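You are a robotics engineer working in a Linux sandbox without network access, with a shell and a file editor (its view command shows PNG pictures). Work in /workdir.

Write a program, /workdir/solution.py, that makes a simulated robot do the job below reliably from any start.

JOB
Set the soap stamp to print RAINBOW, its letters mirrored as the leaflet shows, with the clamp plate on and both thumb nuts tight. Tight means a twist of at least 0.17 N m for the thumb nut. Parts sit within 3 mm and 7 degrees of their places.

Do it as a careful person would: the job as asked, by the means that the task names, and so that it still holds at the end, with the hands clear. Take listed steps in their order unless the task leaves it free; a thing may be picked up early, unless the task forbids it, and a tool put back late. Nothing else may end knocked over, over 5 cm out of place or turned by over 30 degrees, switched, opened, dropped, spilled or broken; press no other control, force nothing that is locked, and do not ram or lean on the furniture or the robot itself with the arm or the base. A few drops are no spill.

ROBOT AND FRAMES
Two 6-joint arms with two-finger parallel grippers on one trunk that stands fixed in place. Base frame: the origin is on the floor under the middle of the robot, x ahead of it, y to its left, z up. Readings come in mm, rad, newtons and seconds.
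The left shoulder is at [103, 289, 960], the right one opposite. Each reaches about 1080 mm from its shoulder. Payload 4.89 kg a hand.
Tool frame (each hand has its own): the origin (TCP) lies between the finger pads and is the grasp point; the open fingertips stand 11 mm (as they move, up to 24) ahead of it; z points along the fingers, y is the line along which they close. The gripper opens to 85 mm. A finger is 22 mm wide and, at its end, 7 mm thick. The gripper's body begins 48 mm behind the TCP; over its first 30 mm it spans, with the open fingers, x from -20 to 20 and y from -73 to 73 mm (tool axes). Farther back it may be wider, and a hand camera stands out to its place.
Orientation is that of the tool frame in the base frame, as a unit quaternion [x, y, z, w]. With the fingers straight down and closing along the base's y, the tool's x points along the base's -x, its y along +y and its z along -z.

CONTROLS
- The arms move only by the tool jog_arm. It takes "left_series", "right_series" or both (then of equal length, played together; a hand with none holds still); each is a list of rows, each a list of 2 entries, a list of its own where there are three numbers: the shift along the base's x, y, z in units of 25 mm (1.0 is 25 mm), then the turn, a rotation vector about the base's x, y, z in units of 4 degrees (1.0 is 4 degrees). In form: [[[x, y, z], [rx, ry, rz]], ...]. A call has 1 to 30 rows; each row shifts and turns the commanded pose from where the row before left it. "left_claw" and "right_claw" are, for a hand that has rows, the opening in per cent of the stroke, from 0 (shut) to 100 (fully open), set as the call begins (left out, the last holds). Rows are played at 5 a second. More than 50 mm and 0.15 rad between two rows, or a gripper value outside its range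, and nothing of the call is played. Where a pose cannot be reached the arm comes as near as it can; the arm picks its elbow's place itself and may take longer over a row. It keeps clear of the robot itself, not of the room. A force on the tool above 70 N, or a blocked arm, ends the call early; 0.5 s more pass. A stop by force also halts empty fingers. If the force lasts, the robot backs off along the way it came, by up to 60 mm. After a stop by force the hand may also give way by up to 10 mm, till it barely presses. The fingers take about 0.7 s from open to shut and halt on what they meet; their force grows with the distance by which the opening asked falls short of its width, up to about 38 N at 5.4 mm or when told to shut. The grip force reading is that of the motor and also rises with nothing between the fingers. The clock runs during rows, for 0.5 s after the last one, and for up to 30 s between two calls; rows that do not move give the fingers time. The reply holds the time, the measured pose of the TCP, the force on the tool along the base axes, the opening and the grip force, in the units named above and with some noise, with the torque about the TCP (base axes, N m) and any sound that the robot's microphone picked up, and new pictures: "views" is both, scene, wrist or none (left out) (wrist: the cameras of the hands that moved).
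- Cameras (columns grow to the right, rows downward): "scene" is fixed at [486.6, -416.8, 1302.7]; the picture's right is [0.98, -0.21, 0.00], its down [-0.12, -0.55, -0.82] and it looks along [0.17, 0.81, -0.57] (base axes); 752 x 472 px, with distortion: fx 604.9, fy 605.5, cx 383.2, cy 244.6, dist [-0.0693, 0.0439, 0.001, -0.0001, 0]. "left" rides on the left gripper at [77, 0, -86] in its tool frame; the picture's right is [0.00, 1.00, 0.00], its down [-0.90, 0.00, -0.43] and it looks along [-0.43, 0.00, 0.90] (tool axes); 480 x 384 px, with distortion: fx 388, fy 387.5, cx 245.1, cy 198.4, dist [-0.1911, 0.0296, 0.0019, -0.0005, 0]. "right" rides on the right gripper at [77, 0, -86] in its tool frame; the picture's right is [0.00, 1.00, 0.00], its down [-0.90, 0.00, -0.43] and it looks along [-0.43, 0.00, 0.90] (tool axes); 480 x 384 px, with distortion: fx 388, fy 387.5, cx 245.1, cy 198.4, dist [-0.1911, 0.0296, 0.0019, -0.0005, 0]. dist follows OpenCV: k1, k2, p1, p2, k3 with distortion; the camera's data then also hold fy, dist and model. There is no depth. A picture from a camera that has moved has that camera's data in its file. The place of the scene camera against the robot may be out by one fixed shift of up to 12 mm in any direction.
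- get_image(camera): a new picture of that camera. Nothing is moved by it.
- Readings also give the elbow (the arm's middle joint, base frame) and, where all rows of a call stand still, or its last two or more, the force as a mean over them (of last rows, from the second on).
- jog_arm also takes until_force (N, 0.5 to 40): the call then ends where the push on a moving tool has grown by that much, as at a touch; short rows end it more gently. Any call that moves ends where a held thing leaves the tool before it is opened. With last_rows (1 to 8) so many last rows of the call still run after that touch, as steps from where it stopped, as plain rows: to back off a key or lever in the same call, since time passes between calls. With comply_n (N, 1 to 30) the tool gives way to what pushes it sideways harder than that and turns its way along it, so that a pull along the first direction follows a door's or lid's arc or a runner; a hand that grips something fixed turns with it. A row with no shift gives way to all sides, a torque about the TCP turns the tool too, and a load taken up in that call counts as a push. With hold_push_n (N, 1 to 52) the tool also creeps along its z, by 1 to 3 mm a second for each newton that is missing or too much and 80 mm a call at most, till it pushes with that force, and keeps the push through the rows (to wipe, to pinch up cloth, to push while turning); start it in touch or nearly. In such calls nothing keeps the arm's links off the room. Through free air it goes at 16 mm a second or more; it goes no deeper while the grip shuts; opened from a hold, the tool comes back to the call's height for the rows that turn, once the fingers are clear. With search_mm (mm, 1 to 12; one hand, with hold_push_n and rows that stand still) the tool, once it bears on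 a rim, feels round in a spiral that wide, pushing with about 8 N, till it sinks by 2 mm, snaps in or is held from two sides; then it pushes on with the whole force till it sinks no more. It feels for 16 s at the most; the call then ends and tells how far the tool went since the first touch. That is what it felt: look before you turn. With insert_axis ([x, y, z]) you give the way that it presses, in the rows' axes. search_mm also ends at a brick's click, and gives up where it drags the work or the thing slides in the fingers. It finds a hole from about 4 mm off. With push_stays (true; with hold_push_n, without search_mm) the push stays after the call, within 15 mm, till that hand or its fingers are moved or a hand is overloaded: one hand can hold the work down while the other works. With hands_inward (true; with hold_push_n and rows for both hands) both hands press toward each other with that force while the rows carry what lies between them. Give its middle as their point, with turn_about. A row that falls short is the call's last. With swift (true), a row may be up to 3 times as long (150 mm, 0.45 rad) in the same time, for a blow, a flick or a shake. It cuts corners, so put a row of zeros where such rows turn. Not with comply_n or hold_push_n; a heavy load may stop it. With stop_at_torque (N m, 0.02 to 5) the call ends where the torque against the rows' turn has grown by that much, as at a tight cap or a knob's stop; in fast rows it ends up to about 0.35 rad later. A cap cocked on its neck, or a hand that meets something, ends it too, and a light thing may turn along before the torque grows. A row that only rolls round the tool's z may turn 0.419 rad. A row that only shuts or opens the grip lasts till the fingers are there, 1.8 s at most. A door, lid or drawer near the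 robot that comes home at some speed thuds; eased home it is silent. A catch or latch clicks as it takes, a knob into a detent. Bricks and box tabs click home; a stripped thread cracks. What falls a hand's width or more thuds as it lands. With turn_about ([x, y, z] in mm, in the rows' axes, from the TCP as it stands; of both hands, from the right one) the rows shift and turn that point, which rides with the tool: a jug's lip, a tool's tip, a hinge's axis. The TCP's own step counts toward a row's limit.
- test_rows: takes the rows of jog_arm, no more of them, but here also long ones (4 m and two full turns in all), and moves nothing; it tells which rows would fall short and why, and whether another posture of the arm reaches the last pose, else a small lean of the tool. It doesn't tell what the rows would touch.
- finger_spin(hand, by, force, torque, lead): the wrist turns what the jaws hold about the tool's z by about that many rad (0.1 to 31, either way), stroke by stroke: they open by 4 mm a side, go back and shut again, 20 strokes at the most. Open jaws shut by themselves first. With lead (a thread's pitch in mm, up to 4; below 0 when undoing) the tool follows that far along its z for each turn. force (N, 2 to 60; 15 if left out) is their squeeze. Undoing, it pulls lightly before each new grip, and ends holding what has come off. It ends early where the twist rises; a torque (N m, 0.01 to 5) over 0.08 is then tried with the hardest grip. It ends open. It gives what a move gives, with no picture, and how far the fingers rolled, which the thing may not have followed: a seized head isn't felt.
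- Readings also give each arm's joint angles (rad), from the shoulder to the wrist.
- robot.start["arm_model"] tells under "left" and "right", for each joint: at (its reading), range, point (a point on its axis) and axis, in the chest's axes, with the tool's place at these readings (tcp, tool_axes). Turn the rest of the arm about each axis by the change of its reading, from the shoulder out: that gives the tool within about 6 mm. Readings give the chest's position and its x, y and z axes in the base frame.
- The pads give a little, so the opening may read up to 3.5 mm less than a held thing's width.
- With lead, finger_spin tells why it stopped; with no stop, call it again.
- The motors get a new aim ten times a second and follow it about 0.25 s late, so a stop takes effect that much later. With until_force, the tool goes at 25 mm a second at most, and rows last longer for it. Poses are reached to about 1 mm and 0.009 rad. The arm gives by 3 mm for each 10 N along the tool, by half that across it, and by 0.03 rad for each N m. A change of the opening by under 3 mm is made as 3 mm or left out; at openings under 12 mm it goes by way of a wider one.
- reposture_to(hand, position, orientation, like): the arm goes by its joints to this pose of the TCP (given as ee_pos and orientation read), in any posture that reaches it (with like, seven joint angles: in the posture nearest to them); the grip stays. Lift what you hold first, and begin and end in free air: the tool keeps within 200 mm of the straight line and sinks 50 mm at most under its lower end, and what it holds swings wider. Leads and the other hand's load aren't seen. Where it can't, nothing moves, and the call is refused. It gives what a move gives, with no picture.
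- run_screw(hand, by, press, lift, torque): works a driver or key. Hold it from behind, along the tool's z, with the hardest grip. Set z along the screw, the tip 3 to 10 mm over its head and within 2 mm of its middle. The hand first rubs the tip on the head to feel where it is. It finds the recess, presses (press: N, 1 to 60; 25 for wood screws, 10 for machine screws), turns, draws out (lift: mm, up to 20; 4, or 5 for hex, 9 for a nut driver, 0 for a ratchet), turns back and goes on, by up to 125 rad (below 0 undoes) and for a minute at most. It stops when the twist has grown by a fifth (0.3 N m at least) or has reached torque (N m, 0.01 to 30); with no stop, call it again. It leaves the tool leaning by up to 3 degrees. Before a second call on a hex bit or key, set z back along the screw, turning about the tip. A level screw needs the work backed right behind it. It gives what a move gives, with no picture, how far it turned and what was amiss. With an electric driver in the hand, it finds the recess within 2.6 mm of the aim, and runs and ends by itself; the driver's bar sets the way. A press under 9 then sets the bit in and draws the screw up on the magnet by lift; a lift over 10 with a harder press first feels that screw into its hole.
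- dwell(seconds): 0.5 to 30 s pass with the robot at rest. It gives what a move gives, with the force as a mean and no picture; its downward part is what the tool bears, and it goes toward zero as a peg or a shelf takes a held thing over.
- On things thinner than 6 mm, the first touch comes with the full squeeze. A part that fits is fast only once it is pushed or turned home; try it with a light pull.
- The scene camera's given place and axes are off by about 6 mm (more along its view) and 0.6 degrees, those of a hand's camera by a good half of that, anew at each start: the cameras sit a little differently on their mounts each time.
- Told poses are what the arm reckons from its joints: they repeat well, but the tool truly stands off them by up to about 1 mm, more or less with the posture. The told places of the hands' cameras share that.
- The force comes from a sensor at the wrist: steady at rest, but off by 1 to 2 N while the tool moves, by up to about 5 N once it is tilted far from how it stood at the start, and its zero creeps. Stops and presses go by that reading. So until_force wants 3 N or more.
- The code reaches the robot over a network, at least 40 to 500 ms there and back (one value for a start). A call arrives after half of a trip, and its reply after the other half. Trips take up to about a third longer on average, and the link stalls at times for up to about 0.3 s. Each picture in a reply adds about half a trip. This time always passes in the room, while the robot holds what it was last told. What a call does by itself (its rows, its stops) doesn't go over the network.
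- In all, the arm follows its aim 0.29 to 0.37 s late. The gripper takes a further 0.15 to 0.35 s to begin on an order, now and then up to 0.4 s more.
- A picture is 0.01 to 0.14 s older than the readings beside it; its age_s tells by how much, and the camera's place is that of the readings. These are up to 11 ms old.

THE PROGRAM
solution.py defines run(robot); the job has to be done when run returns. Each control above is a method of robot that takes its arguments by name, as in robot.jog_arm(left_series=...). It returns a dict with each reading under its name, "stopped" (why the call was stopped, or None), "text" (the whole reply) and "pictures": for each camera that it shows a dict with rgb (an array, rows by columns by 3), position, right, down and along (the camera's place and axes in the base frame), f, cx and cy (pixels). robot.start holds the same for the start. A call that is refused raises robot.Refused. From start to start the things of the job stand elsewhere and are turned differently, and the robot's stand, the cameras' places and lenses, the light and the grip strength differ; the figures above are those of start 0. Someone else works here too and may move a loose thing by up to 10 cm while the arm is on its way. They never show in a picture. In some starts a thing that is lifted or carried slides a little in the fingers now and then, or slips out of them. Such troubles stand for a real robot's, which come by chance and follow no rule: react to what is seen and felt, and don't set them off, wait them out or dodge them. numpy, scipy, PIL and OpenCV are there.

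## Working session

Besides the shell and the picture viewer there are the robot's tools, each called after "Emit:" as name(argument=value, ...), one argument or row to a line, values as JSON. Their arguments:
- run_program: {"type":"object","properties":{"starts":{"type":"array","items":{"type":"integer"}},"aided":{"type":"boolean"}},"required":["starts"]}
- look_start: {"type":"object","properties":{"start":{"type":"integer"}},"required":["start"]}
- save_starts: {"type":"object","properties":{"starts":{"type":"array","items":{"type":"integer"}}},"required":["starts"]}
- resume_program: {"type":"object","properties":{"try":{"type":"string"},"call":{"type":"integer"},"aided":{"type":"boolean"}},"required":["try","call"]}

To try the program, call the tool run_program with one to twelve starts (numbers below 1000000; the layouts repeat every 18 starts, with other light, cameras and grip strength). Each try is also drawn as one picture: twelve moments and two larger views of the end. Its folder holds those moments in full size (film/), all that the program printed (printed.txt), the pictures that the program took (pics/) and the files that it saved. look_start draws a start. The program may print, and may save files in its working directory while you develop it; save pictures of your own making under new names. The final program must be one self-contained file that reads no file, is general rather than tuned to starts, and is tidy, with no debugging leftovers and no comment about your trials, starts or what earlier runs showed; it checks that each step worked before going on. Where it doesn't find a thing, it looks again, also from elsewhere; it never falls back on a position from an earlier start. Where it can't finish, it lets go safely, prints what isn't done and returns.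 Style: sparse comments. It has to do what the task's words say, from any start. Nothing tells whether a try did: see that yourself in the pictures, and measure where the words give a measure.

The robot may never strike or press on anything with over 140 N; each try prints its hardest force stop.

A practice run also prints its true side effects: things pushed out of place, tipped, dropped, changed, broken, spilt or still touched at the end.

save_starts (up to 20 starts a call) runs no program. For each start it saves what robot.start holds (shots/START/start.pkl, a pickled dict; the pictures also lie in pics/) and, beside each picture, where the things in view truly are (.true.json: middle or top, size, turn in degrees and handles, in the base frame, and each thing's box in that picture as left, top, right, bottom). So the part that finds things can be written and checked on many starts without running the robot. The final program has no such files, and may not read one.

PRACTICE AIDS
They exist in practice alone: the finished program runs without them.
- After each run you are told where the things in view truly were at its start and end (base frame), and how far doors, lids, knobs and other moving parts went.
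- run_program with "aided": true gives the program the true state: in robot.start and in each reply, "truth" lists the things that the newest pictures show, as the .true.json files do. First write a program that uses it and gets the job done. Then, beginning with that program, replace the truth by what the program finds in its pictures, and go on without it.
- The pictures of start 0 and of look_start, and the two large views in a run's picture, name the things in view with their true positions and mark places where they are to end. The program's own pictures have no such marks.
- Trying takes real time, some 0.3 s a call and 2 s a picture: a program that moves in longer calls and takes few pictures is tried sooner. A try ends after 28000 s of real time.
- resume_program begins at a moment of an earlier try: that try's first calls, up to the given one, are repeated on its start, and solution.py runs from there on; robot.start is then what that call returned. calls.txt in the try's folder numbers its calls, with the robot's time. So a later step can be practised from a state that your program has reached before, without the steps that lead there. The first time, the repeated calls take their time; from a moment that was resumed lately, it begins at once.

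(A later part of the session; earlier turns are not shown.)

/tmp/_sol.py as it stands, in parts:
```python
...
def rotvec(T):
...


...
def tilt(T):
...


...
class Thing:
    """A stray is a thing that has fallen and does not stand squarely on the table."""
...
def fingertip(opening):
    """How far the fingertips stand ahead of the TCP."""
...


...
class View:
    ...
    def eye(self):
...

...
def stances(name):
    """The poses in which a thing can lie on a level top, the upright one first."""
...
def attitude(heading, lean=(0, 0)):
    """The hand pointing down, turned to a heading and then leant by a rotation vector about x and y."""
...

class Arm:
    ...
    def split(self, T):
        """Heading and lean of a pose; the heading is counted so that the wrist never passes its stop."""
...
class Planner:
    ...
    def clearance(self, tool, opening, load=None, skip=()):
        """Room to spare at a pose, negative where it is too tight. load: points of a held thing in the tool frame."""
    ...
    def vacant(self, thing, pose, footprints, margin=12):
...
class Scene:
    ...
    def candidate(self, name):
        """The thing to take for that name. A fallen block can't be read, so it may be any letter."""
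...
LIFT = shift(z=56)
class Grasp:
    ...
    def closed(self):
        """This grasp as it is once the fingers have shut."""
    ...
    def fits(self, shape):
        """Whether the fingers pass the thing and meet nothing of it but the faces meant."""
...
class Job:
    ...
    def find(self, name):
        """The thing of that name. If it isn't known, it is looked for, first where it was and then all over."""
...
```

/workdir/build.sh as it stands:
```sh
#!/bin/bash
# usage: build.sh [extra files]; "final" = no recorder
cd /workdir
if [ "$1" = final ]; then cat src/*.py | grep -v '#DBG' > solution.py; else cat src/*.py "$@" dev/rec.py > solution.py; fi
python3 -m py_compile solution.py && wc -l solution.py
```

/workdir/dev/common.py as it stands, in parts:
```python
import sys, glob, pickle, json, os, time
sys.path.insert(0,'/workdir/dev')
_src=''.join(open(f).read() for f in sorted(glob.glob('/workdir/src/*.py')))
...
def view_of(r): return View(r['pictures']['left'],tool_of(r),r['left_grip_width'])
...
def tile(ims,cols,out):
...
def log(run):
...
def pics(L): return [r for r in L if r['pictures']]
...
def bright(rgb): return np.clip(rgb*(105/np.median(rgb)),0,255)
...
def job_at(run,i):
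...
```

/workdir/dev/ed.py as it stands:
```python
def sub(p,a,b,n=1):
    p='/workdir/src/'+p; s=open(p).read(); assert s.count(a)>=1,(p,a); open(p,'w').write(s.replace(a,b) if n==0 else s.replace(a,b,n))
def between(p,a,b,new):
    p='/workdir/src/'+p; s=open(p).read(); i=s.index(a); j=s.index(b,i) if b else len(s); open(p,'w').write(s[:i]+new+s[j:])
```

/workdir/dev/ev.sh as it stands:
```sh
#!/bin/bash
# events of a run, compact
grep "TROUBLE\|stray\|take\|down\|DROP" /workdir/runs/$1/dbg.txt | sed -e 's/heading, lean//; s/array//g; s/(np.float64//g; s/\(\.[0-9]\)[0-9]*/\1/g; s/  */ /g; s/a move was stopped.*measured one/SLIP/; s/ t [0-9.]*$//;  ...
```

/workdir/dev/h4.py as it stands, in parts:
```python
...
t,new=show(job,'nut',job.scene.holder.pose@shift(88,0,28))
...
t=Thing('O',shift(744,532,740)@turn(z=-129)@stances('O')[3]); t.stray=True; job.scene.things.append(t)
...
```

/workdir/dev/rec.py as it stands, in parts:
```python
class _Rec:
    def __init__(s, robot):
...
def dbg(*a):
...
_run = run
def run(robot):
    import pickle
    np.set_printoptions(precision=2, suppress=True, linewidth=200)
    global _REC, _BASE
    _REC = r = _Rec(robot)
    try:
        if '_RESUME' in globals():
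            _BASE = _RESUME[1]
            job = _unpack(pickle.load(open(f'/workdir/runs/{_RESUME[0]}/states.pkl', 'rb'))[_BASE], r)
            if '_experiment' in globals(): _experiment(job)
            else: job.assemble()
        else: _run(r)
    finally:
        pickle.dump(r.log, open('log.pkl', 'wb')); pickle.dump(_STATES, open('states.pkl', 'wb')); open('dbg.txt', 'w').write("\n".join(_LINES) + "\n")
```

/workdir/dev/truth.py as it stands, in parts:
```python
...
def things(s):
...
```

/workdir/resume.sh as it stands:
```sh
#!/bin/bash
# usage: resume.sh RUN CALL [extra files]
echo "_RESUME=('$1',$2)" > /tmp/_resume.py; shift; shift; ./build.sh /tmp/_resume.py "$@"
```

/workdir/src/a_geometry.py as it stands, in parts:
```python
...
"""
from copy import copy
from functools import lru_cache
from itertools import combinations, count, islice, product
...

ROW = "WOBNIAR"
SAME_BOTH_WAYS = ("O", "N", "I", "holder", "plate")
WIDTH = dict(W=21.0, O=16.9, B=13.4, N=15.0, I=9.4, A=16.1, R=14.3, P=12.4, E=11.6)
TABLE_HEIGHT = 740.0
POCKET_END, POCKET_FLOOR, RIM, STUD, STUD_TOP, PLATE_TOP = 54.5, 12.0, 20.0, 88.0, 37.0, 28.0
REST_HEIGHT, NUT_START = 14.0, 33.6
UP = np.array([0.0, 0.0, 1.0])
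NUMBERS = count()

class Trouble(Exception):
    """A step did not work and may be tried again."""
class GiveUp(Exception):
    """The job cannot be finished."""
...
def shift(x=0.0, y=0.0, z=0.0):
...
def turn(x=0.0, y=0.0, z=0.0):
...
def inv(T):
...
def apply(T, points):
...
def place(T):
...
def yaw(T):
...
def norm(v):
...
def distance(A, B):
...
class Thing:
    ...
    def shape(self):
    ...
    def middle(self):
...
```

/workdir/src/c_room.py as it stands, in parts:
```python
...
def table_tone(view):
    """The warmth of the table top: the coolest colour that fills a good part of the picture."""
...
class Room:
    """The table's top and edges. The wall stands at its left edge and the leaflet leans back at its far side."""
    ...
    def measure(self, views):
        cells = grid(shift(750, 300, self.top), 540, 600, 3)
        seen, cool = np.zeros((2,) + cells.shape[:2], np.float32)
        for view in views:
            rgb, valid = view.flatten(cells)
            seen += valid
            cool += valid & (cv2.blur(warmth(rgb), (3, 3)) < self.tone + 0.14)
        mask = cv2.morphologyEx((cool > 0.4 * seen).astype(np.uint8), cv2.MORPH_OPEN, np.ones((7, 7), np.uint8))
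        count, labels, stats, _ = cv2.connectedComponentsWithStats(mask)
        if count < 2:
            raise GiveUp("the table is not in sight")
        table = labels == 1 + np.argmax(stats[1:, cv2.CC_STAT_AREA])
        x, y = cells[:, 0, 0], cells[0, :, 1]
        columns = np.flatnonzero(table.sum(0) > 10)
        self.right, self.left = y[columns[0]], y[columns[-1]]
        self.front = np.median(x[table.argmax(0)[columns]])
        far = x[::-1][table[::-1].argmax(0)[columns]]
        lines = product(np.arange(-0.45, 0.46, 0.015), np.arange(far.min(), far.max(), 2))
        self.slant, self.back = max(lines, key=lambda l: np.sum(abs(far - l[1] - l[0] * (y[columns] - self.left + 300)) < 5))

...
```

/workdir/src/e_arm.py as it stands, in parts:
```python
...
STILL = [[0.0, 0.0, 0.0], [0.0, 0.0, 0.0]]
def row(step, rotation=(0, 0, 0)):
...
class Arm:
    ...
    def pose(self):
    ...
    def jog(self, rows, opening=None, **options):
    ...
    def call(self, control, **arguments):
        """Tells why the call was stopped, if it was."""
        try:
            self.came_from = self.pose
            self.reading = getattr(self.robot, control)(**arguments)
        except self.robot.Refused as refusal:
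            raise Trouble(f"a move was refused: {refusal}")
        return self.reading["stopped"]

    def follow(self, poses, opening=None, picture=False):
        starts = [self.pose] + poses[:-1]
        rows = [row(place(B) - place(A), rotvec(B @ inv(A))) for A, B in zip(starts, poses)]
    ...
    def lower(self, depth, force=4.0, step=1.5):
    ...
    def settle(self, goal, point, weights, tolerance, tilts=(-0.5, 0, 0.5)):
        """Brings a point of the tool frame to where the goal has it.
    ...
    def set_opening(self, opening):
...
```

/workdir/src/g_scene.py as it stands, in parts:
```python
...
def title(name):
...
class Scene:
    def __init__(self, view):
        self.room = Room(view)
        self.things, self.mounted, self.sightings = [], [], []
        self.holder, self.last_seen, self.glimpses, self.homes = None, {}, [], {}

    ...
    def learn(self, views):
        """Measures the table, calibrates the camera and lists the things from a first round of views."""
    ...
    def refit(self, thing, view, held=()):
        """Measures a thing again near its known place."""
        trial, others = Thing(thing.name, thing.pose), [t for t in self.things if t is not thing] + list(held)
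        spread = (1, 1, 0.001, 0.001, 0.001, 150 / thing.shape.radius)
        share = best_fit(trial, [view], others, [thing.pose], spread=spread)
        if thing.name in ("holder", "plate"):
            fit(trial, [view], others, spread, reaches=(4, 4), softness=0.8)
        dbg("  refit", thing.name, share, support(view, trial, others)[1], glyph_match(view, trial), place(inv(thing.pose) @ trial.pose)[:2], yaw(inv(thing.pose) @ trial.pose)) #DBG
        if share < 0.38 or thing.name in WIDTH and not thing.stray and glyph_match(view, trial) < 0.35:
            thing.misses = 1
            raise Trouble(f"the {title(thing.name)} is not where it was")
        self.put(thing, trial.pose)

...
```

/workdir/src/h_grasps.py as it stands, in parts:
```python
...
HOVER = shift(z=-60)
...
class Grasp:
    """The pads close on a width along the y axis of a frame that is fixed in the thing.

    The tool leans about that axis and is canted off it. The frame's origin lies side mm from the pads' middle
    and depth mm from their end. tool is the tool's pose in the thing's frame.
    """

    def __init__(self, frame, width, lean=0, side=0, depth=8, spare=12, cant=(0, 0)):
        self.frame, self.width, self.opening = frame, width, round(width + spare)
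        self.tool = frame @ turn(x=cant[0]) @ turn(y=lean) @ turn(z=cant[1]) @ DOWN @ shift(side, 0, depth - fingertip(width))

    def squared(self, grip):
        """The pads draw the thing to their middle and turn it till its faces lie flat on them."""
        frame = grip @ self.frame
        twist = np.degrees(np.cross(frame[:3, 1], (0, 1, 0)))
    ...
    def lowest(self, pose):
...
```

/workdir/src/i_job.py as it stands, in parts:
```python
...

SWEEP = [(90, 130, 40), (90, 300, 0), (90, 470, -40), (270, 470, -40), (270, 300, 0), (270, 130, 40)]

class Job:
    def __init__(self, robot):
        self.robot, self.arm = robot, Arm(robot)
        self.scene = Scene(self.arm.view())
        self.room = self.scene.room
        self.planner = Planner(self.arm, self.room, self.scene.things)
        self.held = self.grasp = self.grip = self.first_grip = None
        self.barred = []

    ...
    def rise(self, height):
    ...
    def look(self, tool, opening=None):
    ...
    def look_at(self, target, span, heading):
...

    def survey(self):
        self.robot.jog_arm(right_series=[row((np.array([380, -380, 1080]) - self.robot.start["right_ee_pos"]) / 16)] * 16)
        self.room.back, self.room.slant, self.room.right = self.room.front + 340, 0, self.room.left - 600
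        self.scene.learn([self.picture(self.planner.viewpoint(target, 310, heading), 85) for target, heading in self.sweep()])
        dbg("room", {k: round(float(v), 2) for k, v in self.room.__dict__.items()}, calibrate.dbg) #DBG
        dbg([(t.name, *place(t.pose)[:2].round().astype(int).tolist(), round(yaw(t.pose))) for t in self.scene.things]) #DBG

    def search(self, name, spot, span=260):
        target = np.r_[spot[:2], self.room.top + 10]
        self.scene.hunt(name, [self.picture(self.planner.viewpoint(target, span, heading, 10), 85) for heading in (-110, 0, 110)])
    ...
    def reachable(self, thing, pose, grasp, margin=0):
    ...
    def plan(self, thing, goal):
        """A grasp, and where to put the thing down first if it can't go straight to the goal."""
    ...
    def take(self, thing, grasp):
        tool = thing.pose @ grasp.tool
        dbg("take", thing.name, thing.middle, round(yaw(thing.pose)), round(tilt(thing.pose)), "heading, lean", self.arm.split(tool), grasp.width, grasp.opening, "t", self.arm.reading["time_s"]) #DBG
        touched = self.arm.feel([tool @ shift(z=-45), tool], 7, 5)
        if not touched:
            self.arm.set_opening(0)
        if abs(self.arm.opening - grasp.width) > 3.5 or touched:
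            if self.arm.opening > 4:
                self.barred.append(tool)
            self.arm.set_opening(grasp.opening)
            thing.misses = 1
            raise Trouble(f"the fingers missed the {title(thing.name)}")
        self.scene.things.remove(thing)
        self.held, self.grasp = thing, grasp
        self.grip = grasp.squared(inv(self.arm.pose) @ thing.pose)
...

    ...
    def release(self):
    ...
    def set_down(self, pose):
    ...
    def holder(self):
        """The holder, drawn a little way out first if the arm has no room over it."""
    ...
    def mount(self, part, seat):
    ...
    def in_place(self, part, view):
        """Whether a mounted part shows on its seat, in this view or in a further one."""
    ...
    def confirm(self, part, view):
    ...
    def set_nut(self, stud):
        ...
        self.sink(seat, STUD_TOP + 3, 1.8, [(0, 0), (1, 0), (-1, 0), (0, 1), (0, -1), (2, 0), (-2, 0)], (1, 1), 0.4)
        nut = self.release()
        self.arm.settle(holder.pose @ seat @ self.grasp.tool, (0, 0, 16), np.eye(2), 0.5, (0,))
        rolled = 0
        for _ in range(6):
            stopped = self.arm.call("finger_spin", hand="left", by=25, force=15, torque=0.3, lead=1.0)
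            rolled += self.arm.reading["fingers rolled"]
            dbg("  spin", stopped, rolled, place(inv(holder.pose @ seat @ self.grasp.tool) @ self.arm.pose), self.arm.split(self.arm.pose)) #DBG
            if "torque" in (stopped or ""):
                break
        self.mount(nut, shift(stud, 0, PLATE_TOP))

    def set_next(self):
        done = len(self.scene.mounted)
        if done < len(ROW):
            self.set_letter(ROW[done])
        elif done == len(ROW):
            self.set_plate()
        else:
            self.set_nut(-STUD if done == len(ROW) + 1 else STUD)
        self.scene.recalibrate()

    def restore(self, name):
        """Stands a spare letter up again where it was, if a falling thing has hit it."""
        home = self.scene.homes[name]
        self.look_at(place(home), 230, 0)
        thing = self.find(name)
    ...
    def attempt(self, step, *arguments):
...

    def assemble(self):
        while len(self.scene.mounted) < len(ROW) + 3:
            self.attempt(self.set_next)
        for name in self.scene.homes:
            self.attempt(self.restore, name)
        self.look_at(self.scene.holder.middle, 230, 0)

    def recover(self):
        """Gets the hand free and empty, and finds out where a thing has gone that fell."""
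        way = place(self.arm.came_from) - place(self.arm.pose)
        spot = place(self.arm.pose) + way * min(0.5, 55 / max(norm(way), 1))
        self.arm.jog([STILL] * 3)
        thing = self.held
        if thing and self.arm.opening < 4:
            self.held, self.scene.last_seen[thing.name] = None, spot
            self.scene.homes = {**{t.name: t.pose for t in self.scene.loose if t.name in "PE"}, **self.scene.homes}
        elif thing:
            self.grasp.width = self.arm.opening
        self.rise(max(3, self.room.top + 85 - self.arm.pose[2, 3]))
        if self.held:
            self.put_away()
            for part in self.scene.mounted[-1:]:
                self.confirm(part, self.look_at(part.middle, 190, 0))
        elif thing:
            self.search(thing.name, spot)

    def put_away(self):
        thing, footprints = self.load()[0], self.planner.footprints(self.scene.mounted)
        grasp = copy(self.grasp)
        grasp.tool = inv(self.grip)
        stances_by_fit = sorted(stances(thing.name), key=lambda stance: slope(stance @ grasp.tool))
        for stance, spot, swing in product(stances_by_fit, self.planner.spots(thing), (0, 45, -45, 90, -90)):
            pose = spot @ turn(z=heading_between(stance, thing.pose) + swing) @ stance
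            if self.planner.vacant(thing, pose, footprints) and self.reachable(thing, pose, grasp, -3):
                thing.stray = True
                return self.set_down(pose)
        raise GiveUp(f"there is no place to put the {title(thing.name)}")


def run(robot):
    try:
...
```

```bash
cd /workdir && cp -r src bak/src_1045 && cat > /tmp/e.py <<'E'
import sys; sys.path.insert(0,'/workdir/dev')
from ed import *
sub('c_room.py','''    def __init__(self, view):
        self.top, self.tone = TABLE_HEIGHT, table_tone(view)
        self.measure([view])
''','''    top = TABLE_HEIGHT

    def glance(self, view):
        """Takes the table's near left corner from one view, and for the rest assumes a small table."""
        self.tone = table_tone(view)
        self.measure([view])
        self.back, self.slant, self.right = self.front + 340, 0, self.left - 600
''')
sub('c_room.py','''        if count < 2:
            raise GiveUp("the table is not in sight")''','''        if count < 2 or stats[1:, cv2.CC_STAT_AREA].max() < 1000:
            raise Trouble("the table is not in sight")''')
sub('g_scene.py','''    def __init__(self, view):
        self.room = Room(view)''','''    def __init__(self):
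        self.room = Room()''')
sub('i_job.py','''        self.robot, self.arm = robot, Arm(robot)
        self.scene = Scene(self.arm.view())
''','''        self.arm, self.scene = Arm(robot), Scene()
''')
between('i_job.py','    def survey(self):','        self.scene.learn(','''    def survey(self):
        """Moves the right arm out of the way and looks over the whole table."""
        try:
            self.room.glance(self.arm.view())
        except Trouble:
            self.arm.follow(self.arm.between(self.arm.pose, shift(40, 0, 20) @ self.arm.pose))
            raise
        self.arm.call("jog_arm", right_series=[row((PARKED - self.arm.reading["right_ee_pos"]) / 16)] * 16)
''')
sub('i_job.py','''SWEEP = [''','''PARKED = np.array([380.0, -380.0, 1080.0])
STEPS = [f"letter {name}" for name in ROW] + ["clamp plate", "first thumb nut", "second thumb nut"]
SWEEP = [''')
sub('i_job.py','''        thing.misses = 1
        raise Trouble(f"the {title(thing.name)} cannot be reached")
''','''        self.draw_out(thing, spots)
        thing.misses = 1
        raise Trouble(f"the {title(thing.name)} lay out of reach of a good grasp")

    def draw_out(self, thing, spots):
        """Pinches a thing any way round and puts it down, as it lies, where there is more room."""
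        footprints = self.planner.footprints([thing])
        height = apply(thing.pose, thing.shape.hull)[:, 2].min()
        for grasp in islice((g for g in pinches(thing) if self.reachable(thing, thing.pose, g)), 20):
            for spot in spots:
                new = spot @ shift(*-thing.middle[:2], -height) @ thing.pose
                if distance(new, thing.pose) > 30 and self.planner.vacant(thing, new, footprints) and self.reachable(thing, new, grasp):
                    self.scene.refit(thing, self.look(thing.pose @ grasp.tool @ HOVER, grasp.opening))
                    thing.stray = True
                    self.take(thing, grasp)
                    return self.set_down(new)
''')
sub('i_job.py','''            self.arm.set_opening(0)
        if abs(self.arm.opening - grasp.width) > 3.5 or touched:''','''            self.arm.set_opening(0)
        if grasp.rough and self.arm.opening > 4:
            grasp.width = self.arm.opening
        if abs(self.arm.opening - grasp.width) > 3.5 or touched:''')
sub('h_grasps.py','''    and depth mm from their end. tool is the tool's pose in the thing's frame.
    """
''','''    and depth mm from their end. tool is the tool's pose in the thing's frame. A rough grasp has no sure width.
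    """

    rough = False
''')
open('/workdir/src/h_grasps.py','a').write('''

def pinches(thing):
    """Rough grasps across a thing from all sides, those with the least lean first."""
    hull = apply(thing.pose, thing.shape.hull)
    for lean, spare, heading in product((0, 20, 35, 45, 55), (10, 5), range(0, 360, 10)):
        frame = shift(*thing.middle) @ turn(z=heading)
        width = round(2 * abs((hull - thing.middle) @ frame[:3, 1]).max())
        if width + spare < 80:
            grasp = Grasp(inv(thing.pose) @ frame, width, lean, 0, 4, spare)
            raised = shift(z=max(0, hull[:, 2].min() + 1.5 - grasp.lowest(thing.pose)))
            grasp.tool, grasp.rough = inv(thing.pose) @ raised @ thing.pose @ grasp.tool, True
            yield grasp
''')
between('i_job.py','''        nut = self.release()
        self.arm.settle''','    def set_next','''        nut = self.release()
        self.arm.settle(holder.pose @ seat @ self.grasp.tool, (0, 0, 16), np.eye(2), 0.5, (0,))
        if self.arm.spin(1, 0.3) > 5 * 2 * np.pi and self.tight():
            return self.mount(nut, shift(stud, 0, PLATE_TOP))
        self.arm.spin(-1, 0.6)
        nut.stray, nut.misses = True, 1
        if "still held" in (self.arm.reading["stopped"] or ""):
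            self.scene.things.remove(nut)
            self.held = nut
            self.arm.set_opening(0)
        raise Trouble("the nut did not tighten")

    def tight(self):
        """Turns the nut on in small steps till the wrist reads a twist well over the one asked for."""
        zero, twist = self.arm.twist(3), 0
        self.arm.set_opening(0)
        for _ in range(12):
            if twist < 1.4 * TIGHT:
                self.arm.jog([row((0, 0, 0), -3 * UP)])
                twist = self.arm.twist(6) - zero
                dbg("  twist", twist, zero, self.arm.opening) #DBG
        self.arm.set_opening(self.grasp.opening)
        return twist >= 1.4 * TIGHT

''')
sub('a_geometry.py','REST_HEIGHT, NUT_START = 14.0, 33.6\n','REST_HEIGHT, NUT_START = 14.0, 33.6\nTIGHT = 0.17\n')
open('/workdir/src/e_arm.py','a').write('''
    def twist(self, readings):
        """The mean torque about the upright, in N m."""
        total = 0
        for _ in range(readings):
            self.jog([STILL])
            total += self.reading["left_torque"][2]
        return total / readings

    def spin(self, sense, torque):
        """Screws a nut on (1) or off (-1). Returns the turn in rad that it took, or 0 if it came to no end."""
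        rolled = 0
        for _ in range(4):
            stopped = self.call("finger_spin", hand="left", by=25 * sense, force=15, torque=torque, lead=sense)
            rolled += self.reading["fingers rolled"]
            dbg("  spin", stopped, rolled) #DBG
            if stopped:
                return rolled
        return 0
''')
sub('e_arm.py','''            raise Trouble(f"a move was refused: {refusal}")
        return self.reading["stopped"]
''','''            raise Trouble(f"a move was refused: {refusal}")
        if "left the tool" in (self.reading["stopped"] or ""):
            raise Trouble("a part slipped out of the fingers")
        return self.reading["stopped"]
''')
between('i_job.py','    def assemble(self):','    def put_away','''    def assemble(self):
        while len(self.scene.mounted) < len(STEPS):
            self.attempt(self.set_next)
        for name in self.scene.homes:
            self.attempt(self.restore, name)
        self.attempt(self.inspect)

    def inspect(self):
        """A last look at all parts, which also takes the hand clear."""
        view = self.look_at(self.scene.holder.middle + 25 * UP, 220, yaw(self.scene.holder.pose) + 90)
        doubtful = [step for step, part in zip(STEPS, self.scene.mounted) if not self.in_place(part, view)]
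        print("not seen in place at the end: " + ", ".join(doubtful) if doubtful else "the stamp is set to RAINBOW")

    def recover(self):
        """Gets the hand free and empty, and finds out where a thing has gone that fell."""
        way = place(self.arm.came_from) - place(self.arm.pose)
        spot = place(self.arm.pose) + way * min(0.5, 55 / max(norm(way), 1))
        self.arm.jog([STILL] * 3)
        thing = self.held
        if thing and self.arm.opening < 4:
            self.held, self.scene.last_seen[thing.name] = None, spot
            self.scene.homes = {**{t.name: t.pose for t in self.scene.loose if t.name in SPARES}, **self.scene.homes}
        elif thing:
            self.grasp.width = self.arm.opening
        self.rise(max(3, self.room.top + 85 - self.arm.pose[2, 3]))
        if self.held:
            self.put_away()
        elif thing:
            self.search(thing.name, spot)
        if thing and 0 < len(self.scene.mounted) <= len(ROW):
            self.confirm(self.scene.mounted[-1], self.look_at(self.scene.mounted[-1].middle, 190, 0))

    def let_go(self):
        """Leaves the hand empty and above everything, if need be by lowering its load where it is."""
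        with suppress(Trouble, GiveUp):
            if self.held and self.arm.opening > 4:
                self.put_away()
        with suppress(Trouble):
            if self.held:
                self.arm.lower(self.arm.pose[2, 3] - self.room.top, step=4)
                self.release()
        with suppress(Trouble):
            self.rise(max(3, self.room.top + 140 - self.arm.pose[2, 3]))

''')
between('i_job.py','def run(robot):',None,'''def run(robot):
    job = Job(robot)
    try:
        job.attempt(job.survey)
        job.assemble()
    except GiveUp as reason:
        job.let_go()
        missing = STEPS[len(job.scene.mounted):] or ["tidying up and the last look"]
        print(f"{reason}; not done: {', '.join(missing)}")
''')
sub('a_geometry.py','from copy import copy\n','from contextlib import suppress\nfrom copy import copy\n')
sub('a_geometry.py','ROW = "WOBNIAR"\n','ROW, SPARES = "WOBNIAR", ("P", "E")\n')
E
python3 /tmp/e.py && sed -i 's/return make(Job, dict(d\[.job.\], robot=robot, /return make(Job, dict(d["job"], /' dev/rec.py && ./build.sh && cat dev/h4.py; ./dev/ev.sh 018_start80 | tail -12
```

```text
1919 solution.py
from common import *
run='018_start72'; L=log(run); job=job_at(run,443); job.arm.reading=L[448]; job.held=None
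job.scene.hunt('nut',[view_of(L[i]) for i in (446,447,448)])
def show(job,name,goal):
    t=job.scene.candidate(name); t0=time.time()
    try: g,new=job.plan(t,goal)
    except Trouble as e: print(e,time.time()-t0); return
    print('plan',round(time.time()-t0,1),'s',place(g.frame),g.width,g.opening,job.arm.split(t.pose@g.tool),place(new),tilt(new),job.arm.split(new@g.closed().tool))
    return t,new
t,new=show(job,'nut',job.scene.holder.pose@shift(88,0,28))
for _ in range(2):
    t.pose=new; t,new=show(job,'nut',job.scene.holder.pose@shift(88,0,28))
    if tilt(new)<3: break
run='018_start80'; L=log(run)
for i in (107,111,115,123):
    job=job_at(run,102); job.arm.reading=L[i]; job.held=None
    job.scene.hunt('O',[view_of(r) for r in pics(L[:i+1])[-3:]]); print(job.scene.glimpses)
t=Thing('O',shift(744,532,740)@turn(z=-129)@stances('O')[3]); t.stray=True; job.scene.things.append(t)
show(job,'O',job.scene.holder.pose@shift(0,0,12))
[61] take W [863.7 355.3 756.8] -87 0 ((92.9), ([-0., 0.])) 18 30
[94] take O [676.1 430.8 756.7] 130 0 ((-140.0), ([ 11.5, -13.8 ])) 16.9 29
[100] DROP O [705.5 415.0 817.4] [11.6 -1.8] in holder [-283.6 -11.0 61.0]
[102] TROUBLE dropped [717. 377.1 834. ] 0.0
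[107] stray O 0.3 [701.4 217.8 766.8] [-0.3 0.4 0.8] 
[111] stray O 0.3 [744.3 531.7 751.2] [-0.0 0.9 -0.1 ] 
[115] stray O 0.3 [744.2 531.3 751.7] [-0.0 0.9 -0.1] 
[119] stray O 0.3 [706.0 112.3 768.2] [-0.0 0.9 -0.3 ] 
[123] stray O 0.4 [744.3 532.2 750.1] [-0.0 1. -0.1 ] 
[127] stray O 0.3 [722.4 144.9 760.1] [0.6 0.5 0.4] 
[131] stray O 0.3 [705.9 77.4 757.3] [ 0.9 -0.0 0.3 ] 
[135] stray O 0.3 [716.8 112.8 755.8 ] [-0.5 0.7 -0.2 ] 
```

```bash
cd /workdir && cat > /tmp/e.py <<'E'
import sys; sys.path.insert(0,'/workdir/dev')
from ed import *
sub('i_job.py','''        with suppress(Trouble, GiveUp):
            if self.held and self.arm.opening > 4:
                self.put_away()
''','''        if self.arm.opening < 4:
            self.held = None
        with suppress(Trouble, GiveUp):
            if self.held:
                self.put_away()
''')
E
python3 /tmp/e.py; cat > dev/h5.py <<'E'
from common import *
run='018_start80'; L=log(run)
job=job_at(run,102); job.arm.reading=L[115]; job.held=None
print(job.room.__dict__)
class Got(Exception): pass
def look(tool,o):
    print('  grasp',job.arm.split(tool),o); return None
job.look=look; job.scene.refit=lambda *a:None; job.take=lambda t,g:None
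job.set_down=lambda new: print('  new',place(new),tilt(new))
for name,k,ang,y in [('O',3,-129,532),('O',3,-90,532),('O',1,-45,535),('W',0,45,535),('I',1,0,540),('nut',0,0,533),('nut',13,0,533),('O',0,20,525)]:
    t=Thing(name,shift(744,y,740)@turn(z=ang)@stances(name)[k]); t.stray=k>0; job.scene.things.append(t); t0=time.time()
    print(name,k,ang,y)
    try: g,new=job.plan(t,job.scene.holder.pose@shift(0,0,12)); print('  planned',job.arm.split(t.pose@g.tool))
    except Trouble as e: print('  ',e)
    print('  ',round(time.time()-t0,1),'s')
    job.scene.things.remove(t)
E
python3 dev/h5.py; grep CHECK runs/018_start80/dbg.txt
```

```text
{'top': np.float64(739.75346125996), 'tone': -0.0005180176231078804, 'right': np.float64(-39.0), 'left': np.float64(546.0), 'front': np.float64(582.0), 'slant': np.float64(-0.04499999999999965), 'back': np.float64(954.0)}
O 3 -129 532
  grasp (np.float64(-90.0), array([45.,  0.])) 49
  new [745.12 315.37 752.59] 96.6
   the letter O lay out of reach of a good grasp
   5.3 s
O 3 -90 532
  planned (np.float64(92.73631626751661), array([45.08, -5.18]))
   2.1 s
O 1 -45 535
  grasp (np.float64(-90.00000000000001), array([45., -0.])) 51
  new [719.98 338.02 748.2 ] 90.0
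   the letter O lay out of reach of a good grasp
   3.9 s
W 0 45 535
  grasp (np.float64(-90.00000000000001), array([45., -0.])) 42
  new [722.   366.   739.75] 0.0
   the letter W lay out of reach of a good grasp
   6.6 s
I 1 0 540
   the letter I lay out of reach of a good grasp
   3.2 s
nut 0 0 533
  planned (np.float64(-90.00000000000001), array([45., -0.]))
   1.1 s
nut 13 0 533
  grasp (np.float64(-90.00000000000001), array([45., -0.])) 34
  new [722.   366.   753.75] 180.0
   the nut lay out of reach of a good grasp
   7.6 s
O 0 20 525
  planned (np.float64(110.00000000000001), array([33.83, 12.31]))
   0.6 s
[7] CHECKPOINT 0 t 19.2
[16] CHECKPOINT 0 t 47.1
[92] CHECKPOINT 1 t 262.7
[102] CHECKPOINT 1 t 285.0
```

```bash
cd /workdir && cat > dev/x_recover.py <<'E'


def _experiment(job):
    try:
        job.attempt(job.recover)
        job.assemble()
    except GiveUp as reason:
        job.let_go(); print("GAVE UP", reason)
E
./resume.sh 018_start80 102 dev/x_recover.py
```

```text
1930 solution.py
```

Emit:
resume_program(
  try="018_start80",
  call=102,
)

```text
start 80: the program ran to its end; ended at 1150 s after 282 calls; force stops 0; side effects: none; picture: runs/021_start80/film.png
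truly, at the start (base frame, mm): stamp holder middle [715.0, 135.0, 758.0], turned -91.0 degrees; w letter block middle [832.0, 363.0, 758.0], turned 98.0 degrees; o letter block middle [676.0, 431.0, 758.0], turned 130.0 degrees; b letter block middle [644.0, 200.0, 758.0], turned 32.0 degrees; n letter block middle [801.0, 309.0, 758.0], turned -43.0 degrees; i letter block middle [642.0, 63.0, 758.0], turned 157.0 degrees; a letter block middle [657.0, 297.0, 758.0], turned -12.0 degrees; r letter block middle [812.0, -3.0, 758.0], turned 175.0 degrees; clamp plate middle [853.0, 135.0, 758.0], turned -66.0 degrees; thumb nut middle [612.0, 106.0, 747.0], turned -99.0 degrees; thumb nut middle [854.0, 281.0, 747.0], turned -21.0 degrees; e letter block middle [636.0, 158.0, 758.0], turned -88.0 degrees; p letter block middle [643.0, 346.0, 758.0], turned -87.0 degrees; lid middle [867.0, -150.0, 845.0], turned -20.0 degrees; purple dye bottle middle [867.0, -150.0, 805.0], turned -20.0 degrees; lid middle [918.0, -112.0, 845.0], turned -40.0 degrees
truly, at the end (base frame, mm): stamp holder middle [715.0, 135.0, 758.0], turned -91.0 degrees; w letter block middle [715.0, 179.0, 770.0], turned -91.0 degrees; o letter block middle [716.0, 160.0, 770.0], turned 89.0 degrees; b letter block middle [715.0, 145.0, 770.0], turned -91.0 degrees; n letter block middle [715.0, 130.0, 770.0], turned -91.0 degrees; i letter block middle [715.0, 117.0, 770.0], turned 89.0 degrees; a letter block middle [714.0, 104.0, 770.0], turned -91.0 degrees; r letter block middle [715.0, 88.0, 770.0], turned -91.0 degrees; clamp plate middle [756.0, 133.0, 753.0], turned -91.0 degrees; thumb nut middle [612.0, 106.0, 747.0], turned -99.0 degrees; thumb nut middle [855.0, 281.0, 747.0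], turned -20.0 degrees; plate rest middle [853.0, 135.0, 747.0], turned -66.0 degrees; e letter block middle [636.0, 158.0, 758.0], turned -88.0 degrees; lid middle [918.0, -112.0, 845.0], turned -40.0 degrees; lid middle [867.0, -150.0, 845.0], turned -20.0 degrees; red dye bottle middle [918.0, -112.0, 805.0], turned -40.0 degrees
the letter O lay out of reach of a good grasp; trying again
a part slipped out of the fingers; trying again
a part slipped out of the fingers; trying again
the fingers missed the plate; trying again
the plate lay out of reach of a good grasp; trying again
the plate lay out of reach of a good grasp; trying again
the plate lay out of reach of a good grasp; trying again
the plate lay out of reach of a good grasp; trying again
the plate lay out of reach of a good grasp; trying again
the plate lay out of reach of a good grasp; trying again
the plate lay out of reach of a good grasp; trying again
GAVE UP one step kept going wrong
```

```bash
cd /workdir && ./dev/ev.sh 021_start80 170 | tail -16; ls runs/021_start80/film runs/021_start80/pics | tail -8; grep CHECK runs/021_start80/dbg.txt | tail -10 | tr '\n' ';'
```

```text
[338] take plate [750.3 133.1 754.4] -91 37 ((-90.7), ([ 0.3, 18.6])) 40 52
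[342] TROUBLE the fingers missed the plate [757.1 67.3 781.2] 52.4
[347] stray plate [0.7 0.8 0.6] [755.8 132.9 752.6] [-0. -0.5 0.8] 
[347] TROUBLE the plate lay out of reach of a good grasp [763.5 96. 904.2] 85.1
[353] stray plate [0.7 0.8 0.6] [755.7 133.0 752.5] [-0. -0.5 0.8] 
[353] TROUBLE the plate lay out of reach of a good grasp [769.1 95.8 904. ] 85.1
[359] stray plate [0.6 0.8 0.7] [755.6 133.0 752.7] [-0. -0.5 0.8] 
[359] TROUBLE the plate lay out of reach of a good grasp [769.3 96.3 904.6] 85.1
[365] stray plate [0.6 0.8 0.6] [755.6 133.0 752.4] [ 0. -0.5 0.8] 
[365] TROUBLE the plate lay out of reach of a good grasp [769.4 96.8 904. ] 85.1
[371] stray plate [0.7 0.8 0.6] [755.7 133.1 752.6] [-0. -0.5 0.8] 
[371] TROUBLE the plate lay out of reach of a good grasp [769.2 96.1 904.4] 85.1
[377] stray plate [0.7 0.8 0.6] [755.6 133.0 752.8] [-0. -0.5 0.8] 
[377] TROUBLE the plate lay out of reach of a good grasp [769.8 96.3 904.4] 85.1
[383] stray plate [0.6 0.8 0.6] [755.6 132.9 752.6 ] [-0. -0.5 0.8] 
[383] TROUBLE the plate lay out of reach of a good grasp [769.5 96.3 904.2] 85.1
427_left.json
427_left.png
431_left.json
431_left.png
432_left.json
432_left.png
434_left.json
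434_left.png
[298] CHECKPOINT 7 t 731.5;[305] CHECKPOINT 7 t 748.6;[331] CHECKPOINT 7 t 811.8;[342] CHECKPOINT 7 t 849.0;[347] CHECKPOINT 7 t 862.6;[353] CHECKPOINT 7 t 907.6;[359] CHECKPOINT 7 t 951.2;[365] CHECKPOINT 7 t 993.9;[371] CHECKPOINT 7 t 1036.2;[377] CHECKPOINT 7 t 1079.1;
```

```bash
cd /workdir && sed -n '/^\[298\] CHECK/,/^\[347\] CHECK/p' runs/021_start80/dbg.txt | cut -c1-190; cat > dev/q3.py <<'E'
from common import *
run=sys.argv[1]; base=int(sys.argv[2]); idx=[int(a) for a in sys.argv[3:]]
L=log(run)
tile([bright(view_of(L[i-base]).rgb) for i in idx],3,'/workdir/view/q.png')
E
python3 - <<'E'
import sys; sys.path.insert(0,'/workdir/dev')
from common import *
L=log('021_start80'); print([r['i']+102 for r in pics(L) if 295<r['i']+102<350])
E
```

```text
[298] CHECKPOINT 7 t 731.5
[299]   refit plate 0.77 275 0.0 [0.33 0.4 ] -0.23
[299] take plate [853.05 135.06 757.9 ] -67 0 heading, lean ((-66.68069382265926), array([0., 0.])) 40 52 t 737.0
[303]   first [-0.13  0.   -0.  ] (0.41597763680645866, 199)
[305] TROUBLE a part slipped out of the fingers [769.7 134.9 829.6] 29.7
[305] CHECKPOINT 7 t 748.6
[310]   stray plate [0.76 0.79 0.73] [762.92 135.67 743.78] [0.   0.01 1.  ] [0.76, 0.76, 0.76]
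[311]   refit holder 0.8 241 0.0 [-0.04  0.  ] 0.01
[311]   shows R 0.88 0.0 [0.6 0.6]
[312]   refit plate 0.61 215 0.0 [-0.36 -0.23] -0.17
[312] take plate [762.71 135.95 743.9 ] -90 0 heading, lean ((-89.88058203280974), array([ 0., -0.])) 10 17 t 775.5
[316]   first [-0.2  0.   0. ] (0.3073541201680527, 152)
[318]   grip plate 0.59 152 0.0 [0.06 0.   0.85] -0.05
[321]   grip plate 0.58 153 0.0 [0.07 0.   0.96] -0.02
[321]   down True [-0.11 -0.07 -0.85] 0 ((-119.70637514005456), array([ 0.05, -0.03]))
[324]   refit plate 0.63 271 0.0 [-0.31  0.18] 0.14
[324] take plate [762.2  356.12 743.9 ] -120 0 heading, lean ((-119.56789727447266), array([ 0., -0.])) 40 52 t 798.6
[328]   first [-0.05  0.   -0.  ] (0.5974014951659585, 190)
[330]   grip plate 0.66 203 0.0 [-0.05 -0.    3.31] -0.11
[330]   refit holder 0.63 170 0.0 [-0.07 -0.11] 0.2
[331] TROUBLE a part slipped out of the fingers [715.1 134.8 829.1] 0.0
[331] CHECKPOINT 7 t 811.8
[336]   stray plate [0.71 0.75 0.7 ] [749.9  132.87 754.48] [-0.   -0.61  0.79] [0.72, 0.72, 0.62]
[337]   refit holder 0.79 163 0.0 [-0.26  0.22] 0.02
[337]   shows R 0.83 0.0 [1.2 0. ]
[338]   refit plate 0.86 186 0.0 [-0.26  0.37] -0.08
[338] take plate [750.37 133.12 754.48] -91 37 heading, lean ((-90.75226126800203), array([ 0.39, 18.68])) 40 52 t 839.9
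[342] TROUBLE the fingers missed the plate [757.1  67.3 781.2] 52.4
[342] CHECKPOINT 7 t 849.0
[347]   stray plate [0.71 0.88 0.68] [755.88 132.92 752.63] [-0.   -0.51  0.86] [0.76, 0.75, 0.75]
[347] TROUBLE the plate lay out of reach of a good grasp [763.5  96.  904.2] 85.1
[347] CHECKPOINT 7 t 862.6
[298, 299, 303, 305, 308, 309, 310, 311, 312, 316, 318, 321, 324, 328, 330, 334, 335, 336, 337, 338, 345, 346, 347]
```

```bash
cd /workdir && python3 dev/q3.py 021_start80 102 330 335 338 345 346 347; python3 dev/show.py 021_start80 235 242 | cut -c1-220
```

```text
235 833.0 jog_ar n=17 d=[-29.8  -8.7 -42.4] r=[ -12.9    5.5 -109.5] {'left_claw': 100.0} | [726.   89.5 861.3] -0.1 w 85.1 F [-0.09, -0.36, 0.88] pic  
236 839.9 jog_ar n=15 d=[ 48.6 -22.1 -31.7] r=[-14.5  18.6 -88.9] {'left_claw': 61.2} | [774.4  67.4 830.3] -90.4 w 52.1 F [-0.5, -1.09, -0.05] pic  
237 843.9 jog_ar n=15 d=[-18.7   0.6 -57.5] r=[ 0.1  0.2 -0.4] {'until_force': 7} | [755.3  66.9 773. ] -90.8 w 52.1 F [-0.24, -1.24, 0.48]   
238 845.5 jog_ar n=1 d=[0. 0. 0.] r=[0. 0. 0.] {'left_claw': 0.0} | [756.7  66.9 781.6] -90.7 w 24.1 F [-2.26, -1.33, 9.39]   
239 846.9 jog_ar n=3 d=[0. 0. 0.] r=[0. 0. 0.] {} | [756.7  66.9 781.6] -90.7 w 24.1 F [-3.7, -1.8, 16.9]   
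240 849.0 jog_ar n=1 d=[0. 0. 0.] r=[0. 0. 0.] {'left_claw': 61.2} | [757.1  67.3 781.2] -90.6 w 52.4 F [-0.65, -0.91, 3.97]   
241 850.4 jog_ar n=3 d=[0. 0. 0.] r=[0. 0. 0.] {} | [757.1  67.3 781.2] -90.6 w 52.4 F [-0.54, -1.04, 0.17]   
```

View /workdir/view/q.png

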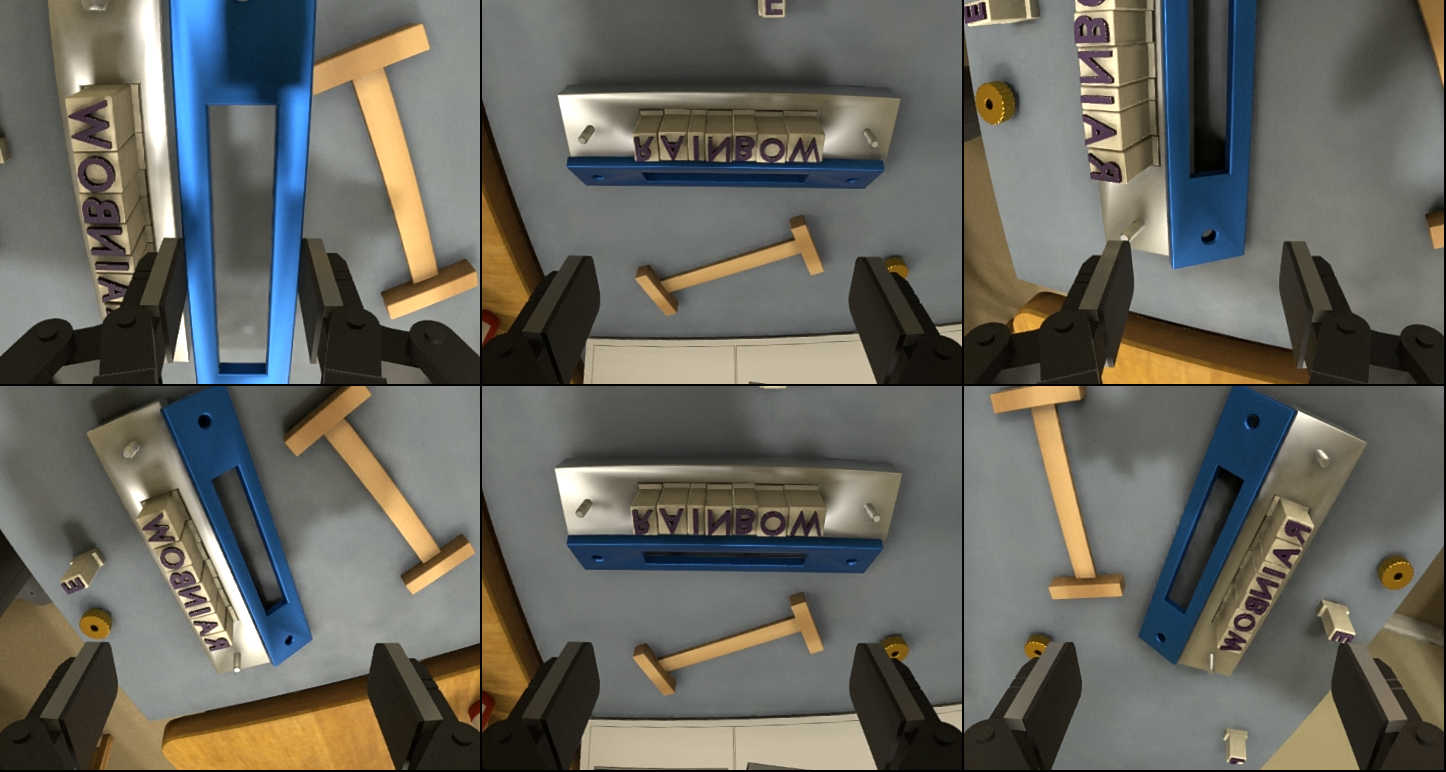

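```bash
cd /workdir && cat > dev/h6.py <<'E'
from common import *
run='021_start80'; L=log(run)
job=job_at(run,347); job.arm.reading=L[347-102]; job.held=None
t=[t for t in job.scene.things if t.name=='plate'][0]; t.misses=0
print(place(inv(job.scene.holder.pose)@t.pose), rotvec(inv(job.scene.holder.pose)@t.pose))
n=0
for x,y,h,roll,depth in product((0,40),(-14.7,14.7),(0,),(0,-10,10),(8,5,2.5)):
    g=Grasp(shift(x,y,4)@turn(z=h),10,0,0,depth,7,(roll,0))
    tool=t.pose@g.tool
    print(x,y,roll,depth,g.fits(t.shape),round(g.closed().lowest(np.eye(4)),1),[round(job.planner.clearance(T,g.opening,skip=[t]),1) for T in (tool,tool@HOVER,LIFT@tool,tool@shift(z=-15))])
E
python3 dev/h6.py | head -20
```

```text
[ 1.65 38.33  9.29] [-30.62   0.09  -0.04]
0 -14.7 0 8 True -4.0 [np.float64(-4.6), np.float64(-1.6), np.float64(26.7), np.float64(3.0)]
0 -14.7 0 5 True -1.0 [np.float64(-3.1), np.float64(-3.5), np.float64(24.8), np.float64(3.1)]
0 -14.7 0 2.5 True 1.5 [np.float64(-1.8), np.float64(-5.0), np.float64(23.2), np.float64(4.8)]
0 -14.7 -10 8 False -4.0 [np.float64(-10.0), np.float64(-52.0), np.float64(-16.1), np.float64(-20.3)]
0 -14.7 -10 5 False -1.0 [np.float64(-12.1), np.float64(-54.2), np.float64(-18.3), np.float64(-22.4)]
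0 -14.7 -10 2.5 False 1.5 [np.float64(-13.8), np.float64(-56.0), np.float64(-20.1), np.float64(-24.1)]
0 -14.7 10 8 True -4.0 [np.float64(-6.2), np.float64(51.6), np.float64(54.8), np.float64(-0.5)]
0 -14.7 10 5 True -1.0 [np.float64(-4.6), np.float64(50.1), np.float64(54.8), np.float64(0.7)]
0 -14.7 10 2.5 True 1.5 [np.float64(-3.7), np.float64(48.8), np.float64(54.8), np.float64(1.0)]
0 14.7 0 8 True -4.0 [np.float64(-10.2), np.float64(-23.6), np.float64(5.0), np.float64(2.6)]
0 14.7 0 5 True -1.0 [np.float64(-7.6), np.float64(-25.4), np.float64(3.2), np.float64(0.9)]
0 14.7 0 2.5 True 1.5 [np.float64(-5.5), np.float64(-26.9), np.float64(1.6), np.float64(-0.5)]
0 14.7 -10 8 True -4.0 [np.float64(-33.4), np.float64(-74.6), np.float64(-38.3), np.float64(-43.5)]
0 14.7 -10 5 True -1.0 [np.float64(-35.4), np.float64(-76.7), np.float64(-40.4), np.float64(-45.5)]
0 14.7 -10 2.5 True 1.5 [np.float64(-37.1), np.float64(-78.5), np.float64(-42.2), np.float64(-47.2)]
0 14.7 10 8 False -4.0 [np.float64(-8.3), np.float64(30.1), np.float64(19.6), np.float64(5.7)]
0 14.7 10 5 False -1.0 [np.float64(-5.5), np.float64(28.7), np.float64(20.7), np.float64(8.6)]
0 14.7 10 2.5 False 1.5 [np.float64(-3.1), np.float64(27.5), np.float64(22.7), np.float64(10.9)]
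40 -14.7 0 8 True -4.0 [np.float64(-4.6), np.float64(-14.7), np.float64(13.2), np.float64(2.9)]
```

```bash
cd /workdir && cat > dev/x_drag.py <<'E'


def _experiment(job):
    t=[t for t in job.scene.things if t.name=='plate'][0]; t.misses=0
    H=job.scene.holder.pose
    def state(tag):
        print(tag, place(inv(H)@job.arm.pose), job.arm.force, job.arm.reading['stopped'])
    def where():
        t.misses=1; job.find('plate'); p=job.scene.candidate('plate'); print('plate',place(inv(H)@p.pose),rotvec(inv(H)@p.pose)); return p
    for x in (68,0):
        p=apply(t.pose,[x,14*(x==0),8])
        tool=shift(*p)@attitude(yaw(H)+90)@shift(z=-fingertip(0))
        job.go(shift(z=40)@tool,0); job.arm.set_opening(0); state('over')
        job.arm.lower(50,step=3); state('down')
        d=H[:3,1]
        job.arm.jog([STILL]*3+[row(d*3)]*15+[STILL],hold_push_n=5); state('dragged')
        job.rise(60)
        t=where()
E
./resume.sh 021_start80 347 dev/x_drag.py; tail -1 runs/021_start80/calls.txt
```

```text
1940 solution.py
384 1149.8 s jog_arm
```

Emit:
resume_program(
  try="021_start80",
  call=347,
)

```text
start 80: the program ran to its end; ended at 925 s after 16 calls; force stops 0; side effects: st o on the floor; picture: runs/022_start80/film.png
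truly, at the start (base frame, mm): stamp holder middle [715.0, 135.0, 758.0], turned -91.0 degrees; w letter block middle [832.0, 363.0, 758.0], turned 98.0 degrees; o letter block middle [676.0, 431.0, 758.0], turned 130.0 degrees; b letter block middle [644.0, 200.0, 758.0], turned 32.0 degrees; n letter block middle [801.0, 309.0, 758.0], turned -43.0 degrees; i letter block middle [642.0, 63.0, 758.0], turned 157.0 degrees; a letter block middle [657.0, 297.0, 758.0], turned -12.0 degrees; r letter block middle [812.0, -3.0, 758.0], turned 175.0 degrees; clamp plate middle [853.0, 135.0, 758.0], turned -66.0 degrees; thumb nut middle [612.0, 106.0, 747.0], turned -99.0 degrees; thumb nut middle [854.0, 281.0, 747.0], turned -21.0 degrees; e letter block middle [636.0, 158.0, 758.0], turned -88.0 degrees; p letter block middle [643.0, 346.0, 758.0], turned -87.0 degrees; lid middle [867.0, -150.0, 845.0], turned -20.0 degrees; purple dye bottle middle [867.0, -150.0, 805.0], turned -20.0 degrees; lid middle [918.0, -112.0, 845.0], turned -40.0 degrees
truly, at the end (base frame, mm): stamp holder middle [715.0, 135.0, 758.0], turned -91.0 degrees; w letter block middle [716.0, 180.0, 770.0], turned -91.0 degrees; o letter block middle [500.0, 407.0, 18.0], turned -147.0 degrees; b letter block middle [715.0, 147.0, 770.0], turned -91.0 degrees; n letter block middle [715.0, 132.0, 770.0], turned -91.0 degrees; i letter block middle [715.0, 120.0, 770.0], turned 89.0 degrees; a letter block middle [715.0, 107.0, 770.0], turned -91.0 degrees; r letter block middle [715.0, 89.0, 770.0], turned -91.0 degrees; clamp plate middle [835.0, 144.0, 744.0], turned -73.0 degrees; thumb nut middle [612.0, 106.0, 747.0], turned -99.0 degrees; thumb nut middle [855.0, 281.0, 747.0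], turned -20.0 degrees; plate rest middle [886.0, 141.0, 747.0], turned -73.0 degrees; lid middle [918.0, -112.0, 845.0], turned -40.0 degrees; e letter block middle [636.0, 158.0, 758.0], turned -88.0 degrees; lid middle [867.0, -150.0, 845.0], turned -20.0 degrees; red dye bottle middle [918.0, -112.0, 805.0], turned -40.0 degrees
over [68.87 42.24 79.7 ] [-0.74 -0.13  0.97] None
down [68.77 41.94 31.4 ] [-1.29  0.29  4.34] stopped in row 19 (left hand): the force on the tool changed by as much as was asked; the commanded pose now lies on the row's line, as far along as the tool got
dragged [68.27 87.03 31.1 ] [-2.9 -0.3  6.2] None
plate [-9.94 77.34  0.  ] [ 0.   -0.   16.51]
over [-14.37  90.52  72.5 ] [-0.44 -0.37  0.56] None
down [-14.28  90.82  31.6 ] [ 0.1 -0.7  1.8] stopped in row 17 (left hand): the force on the tool changed by as much as was asked; the commanded pose now lies on the row's line, as far along as the tool got
dragged [-14.36 134.62  31.5 ] [-2.9 -0.6  5.4] None
plate [ -9.99 118.53   0.  ] [ 0.   -0.   17.19]
```

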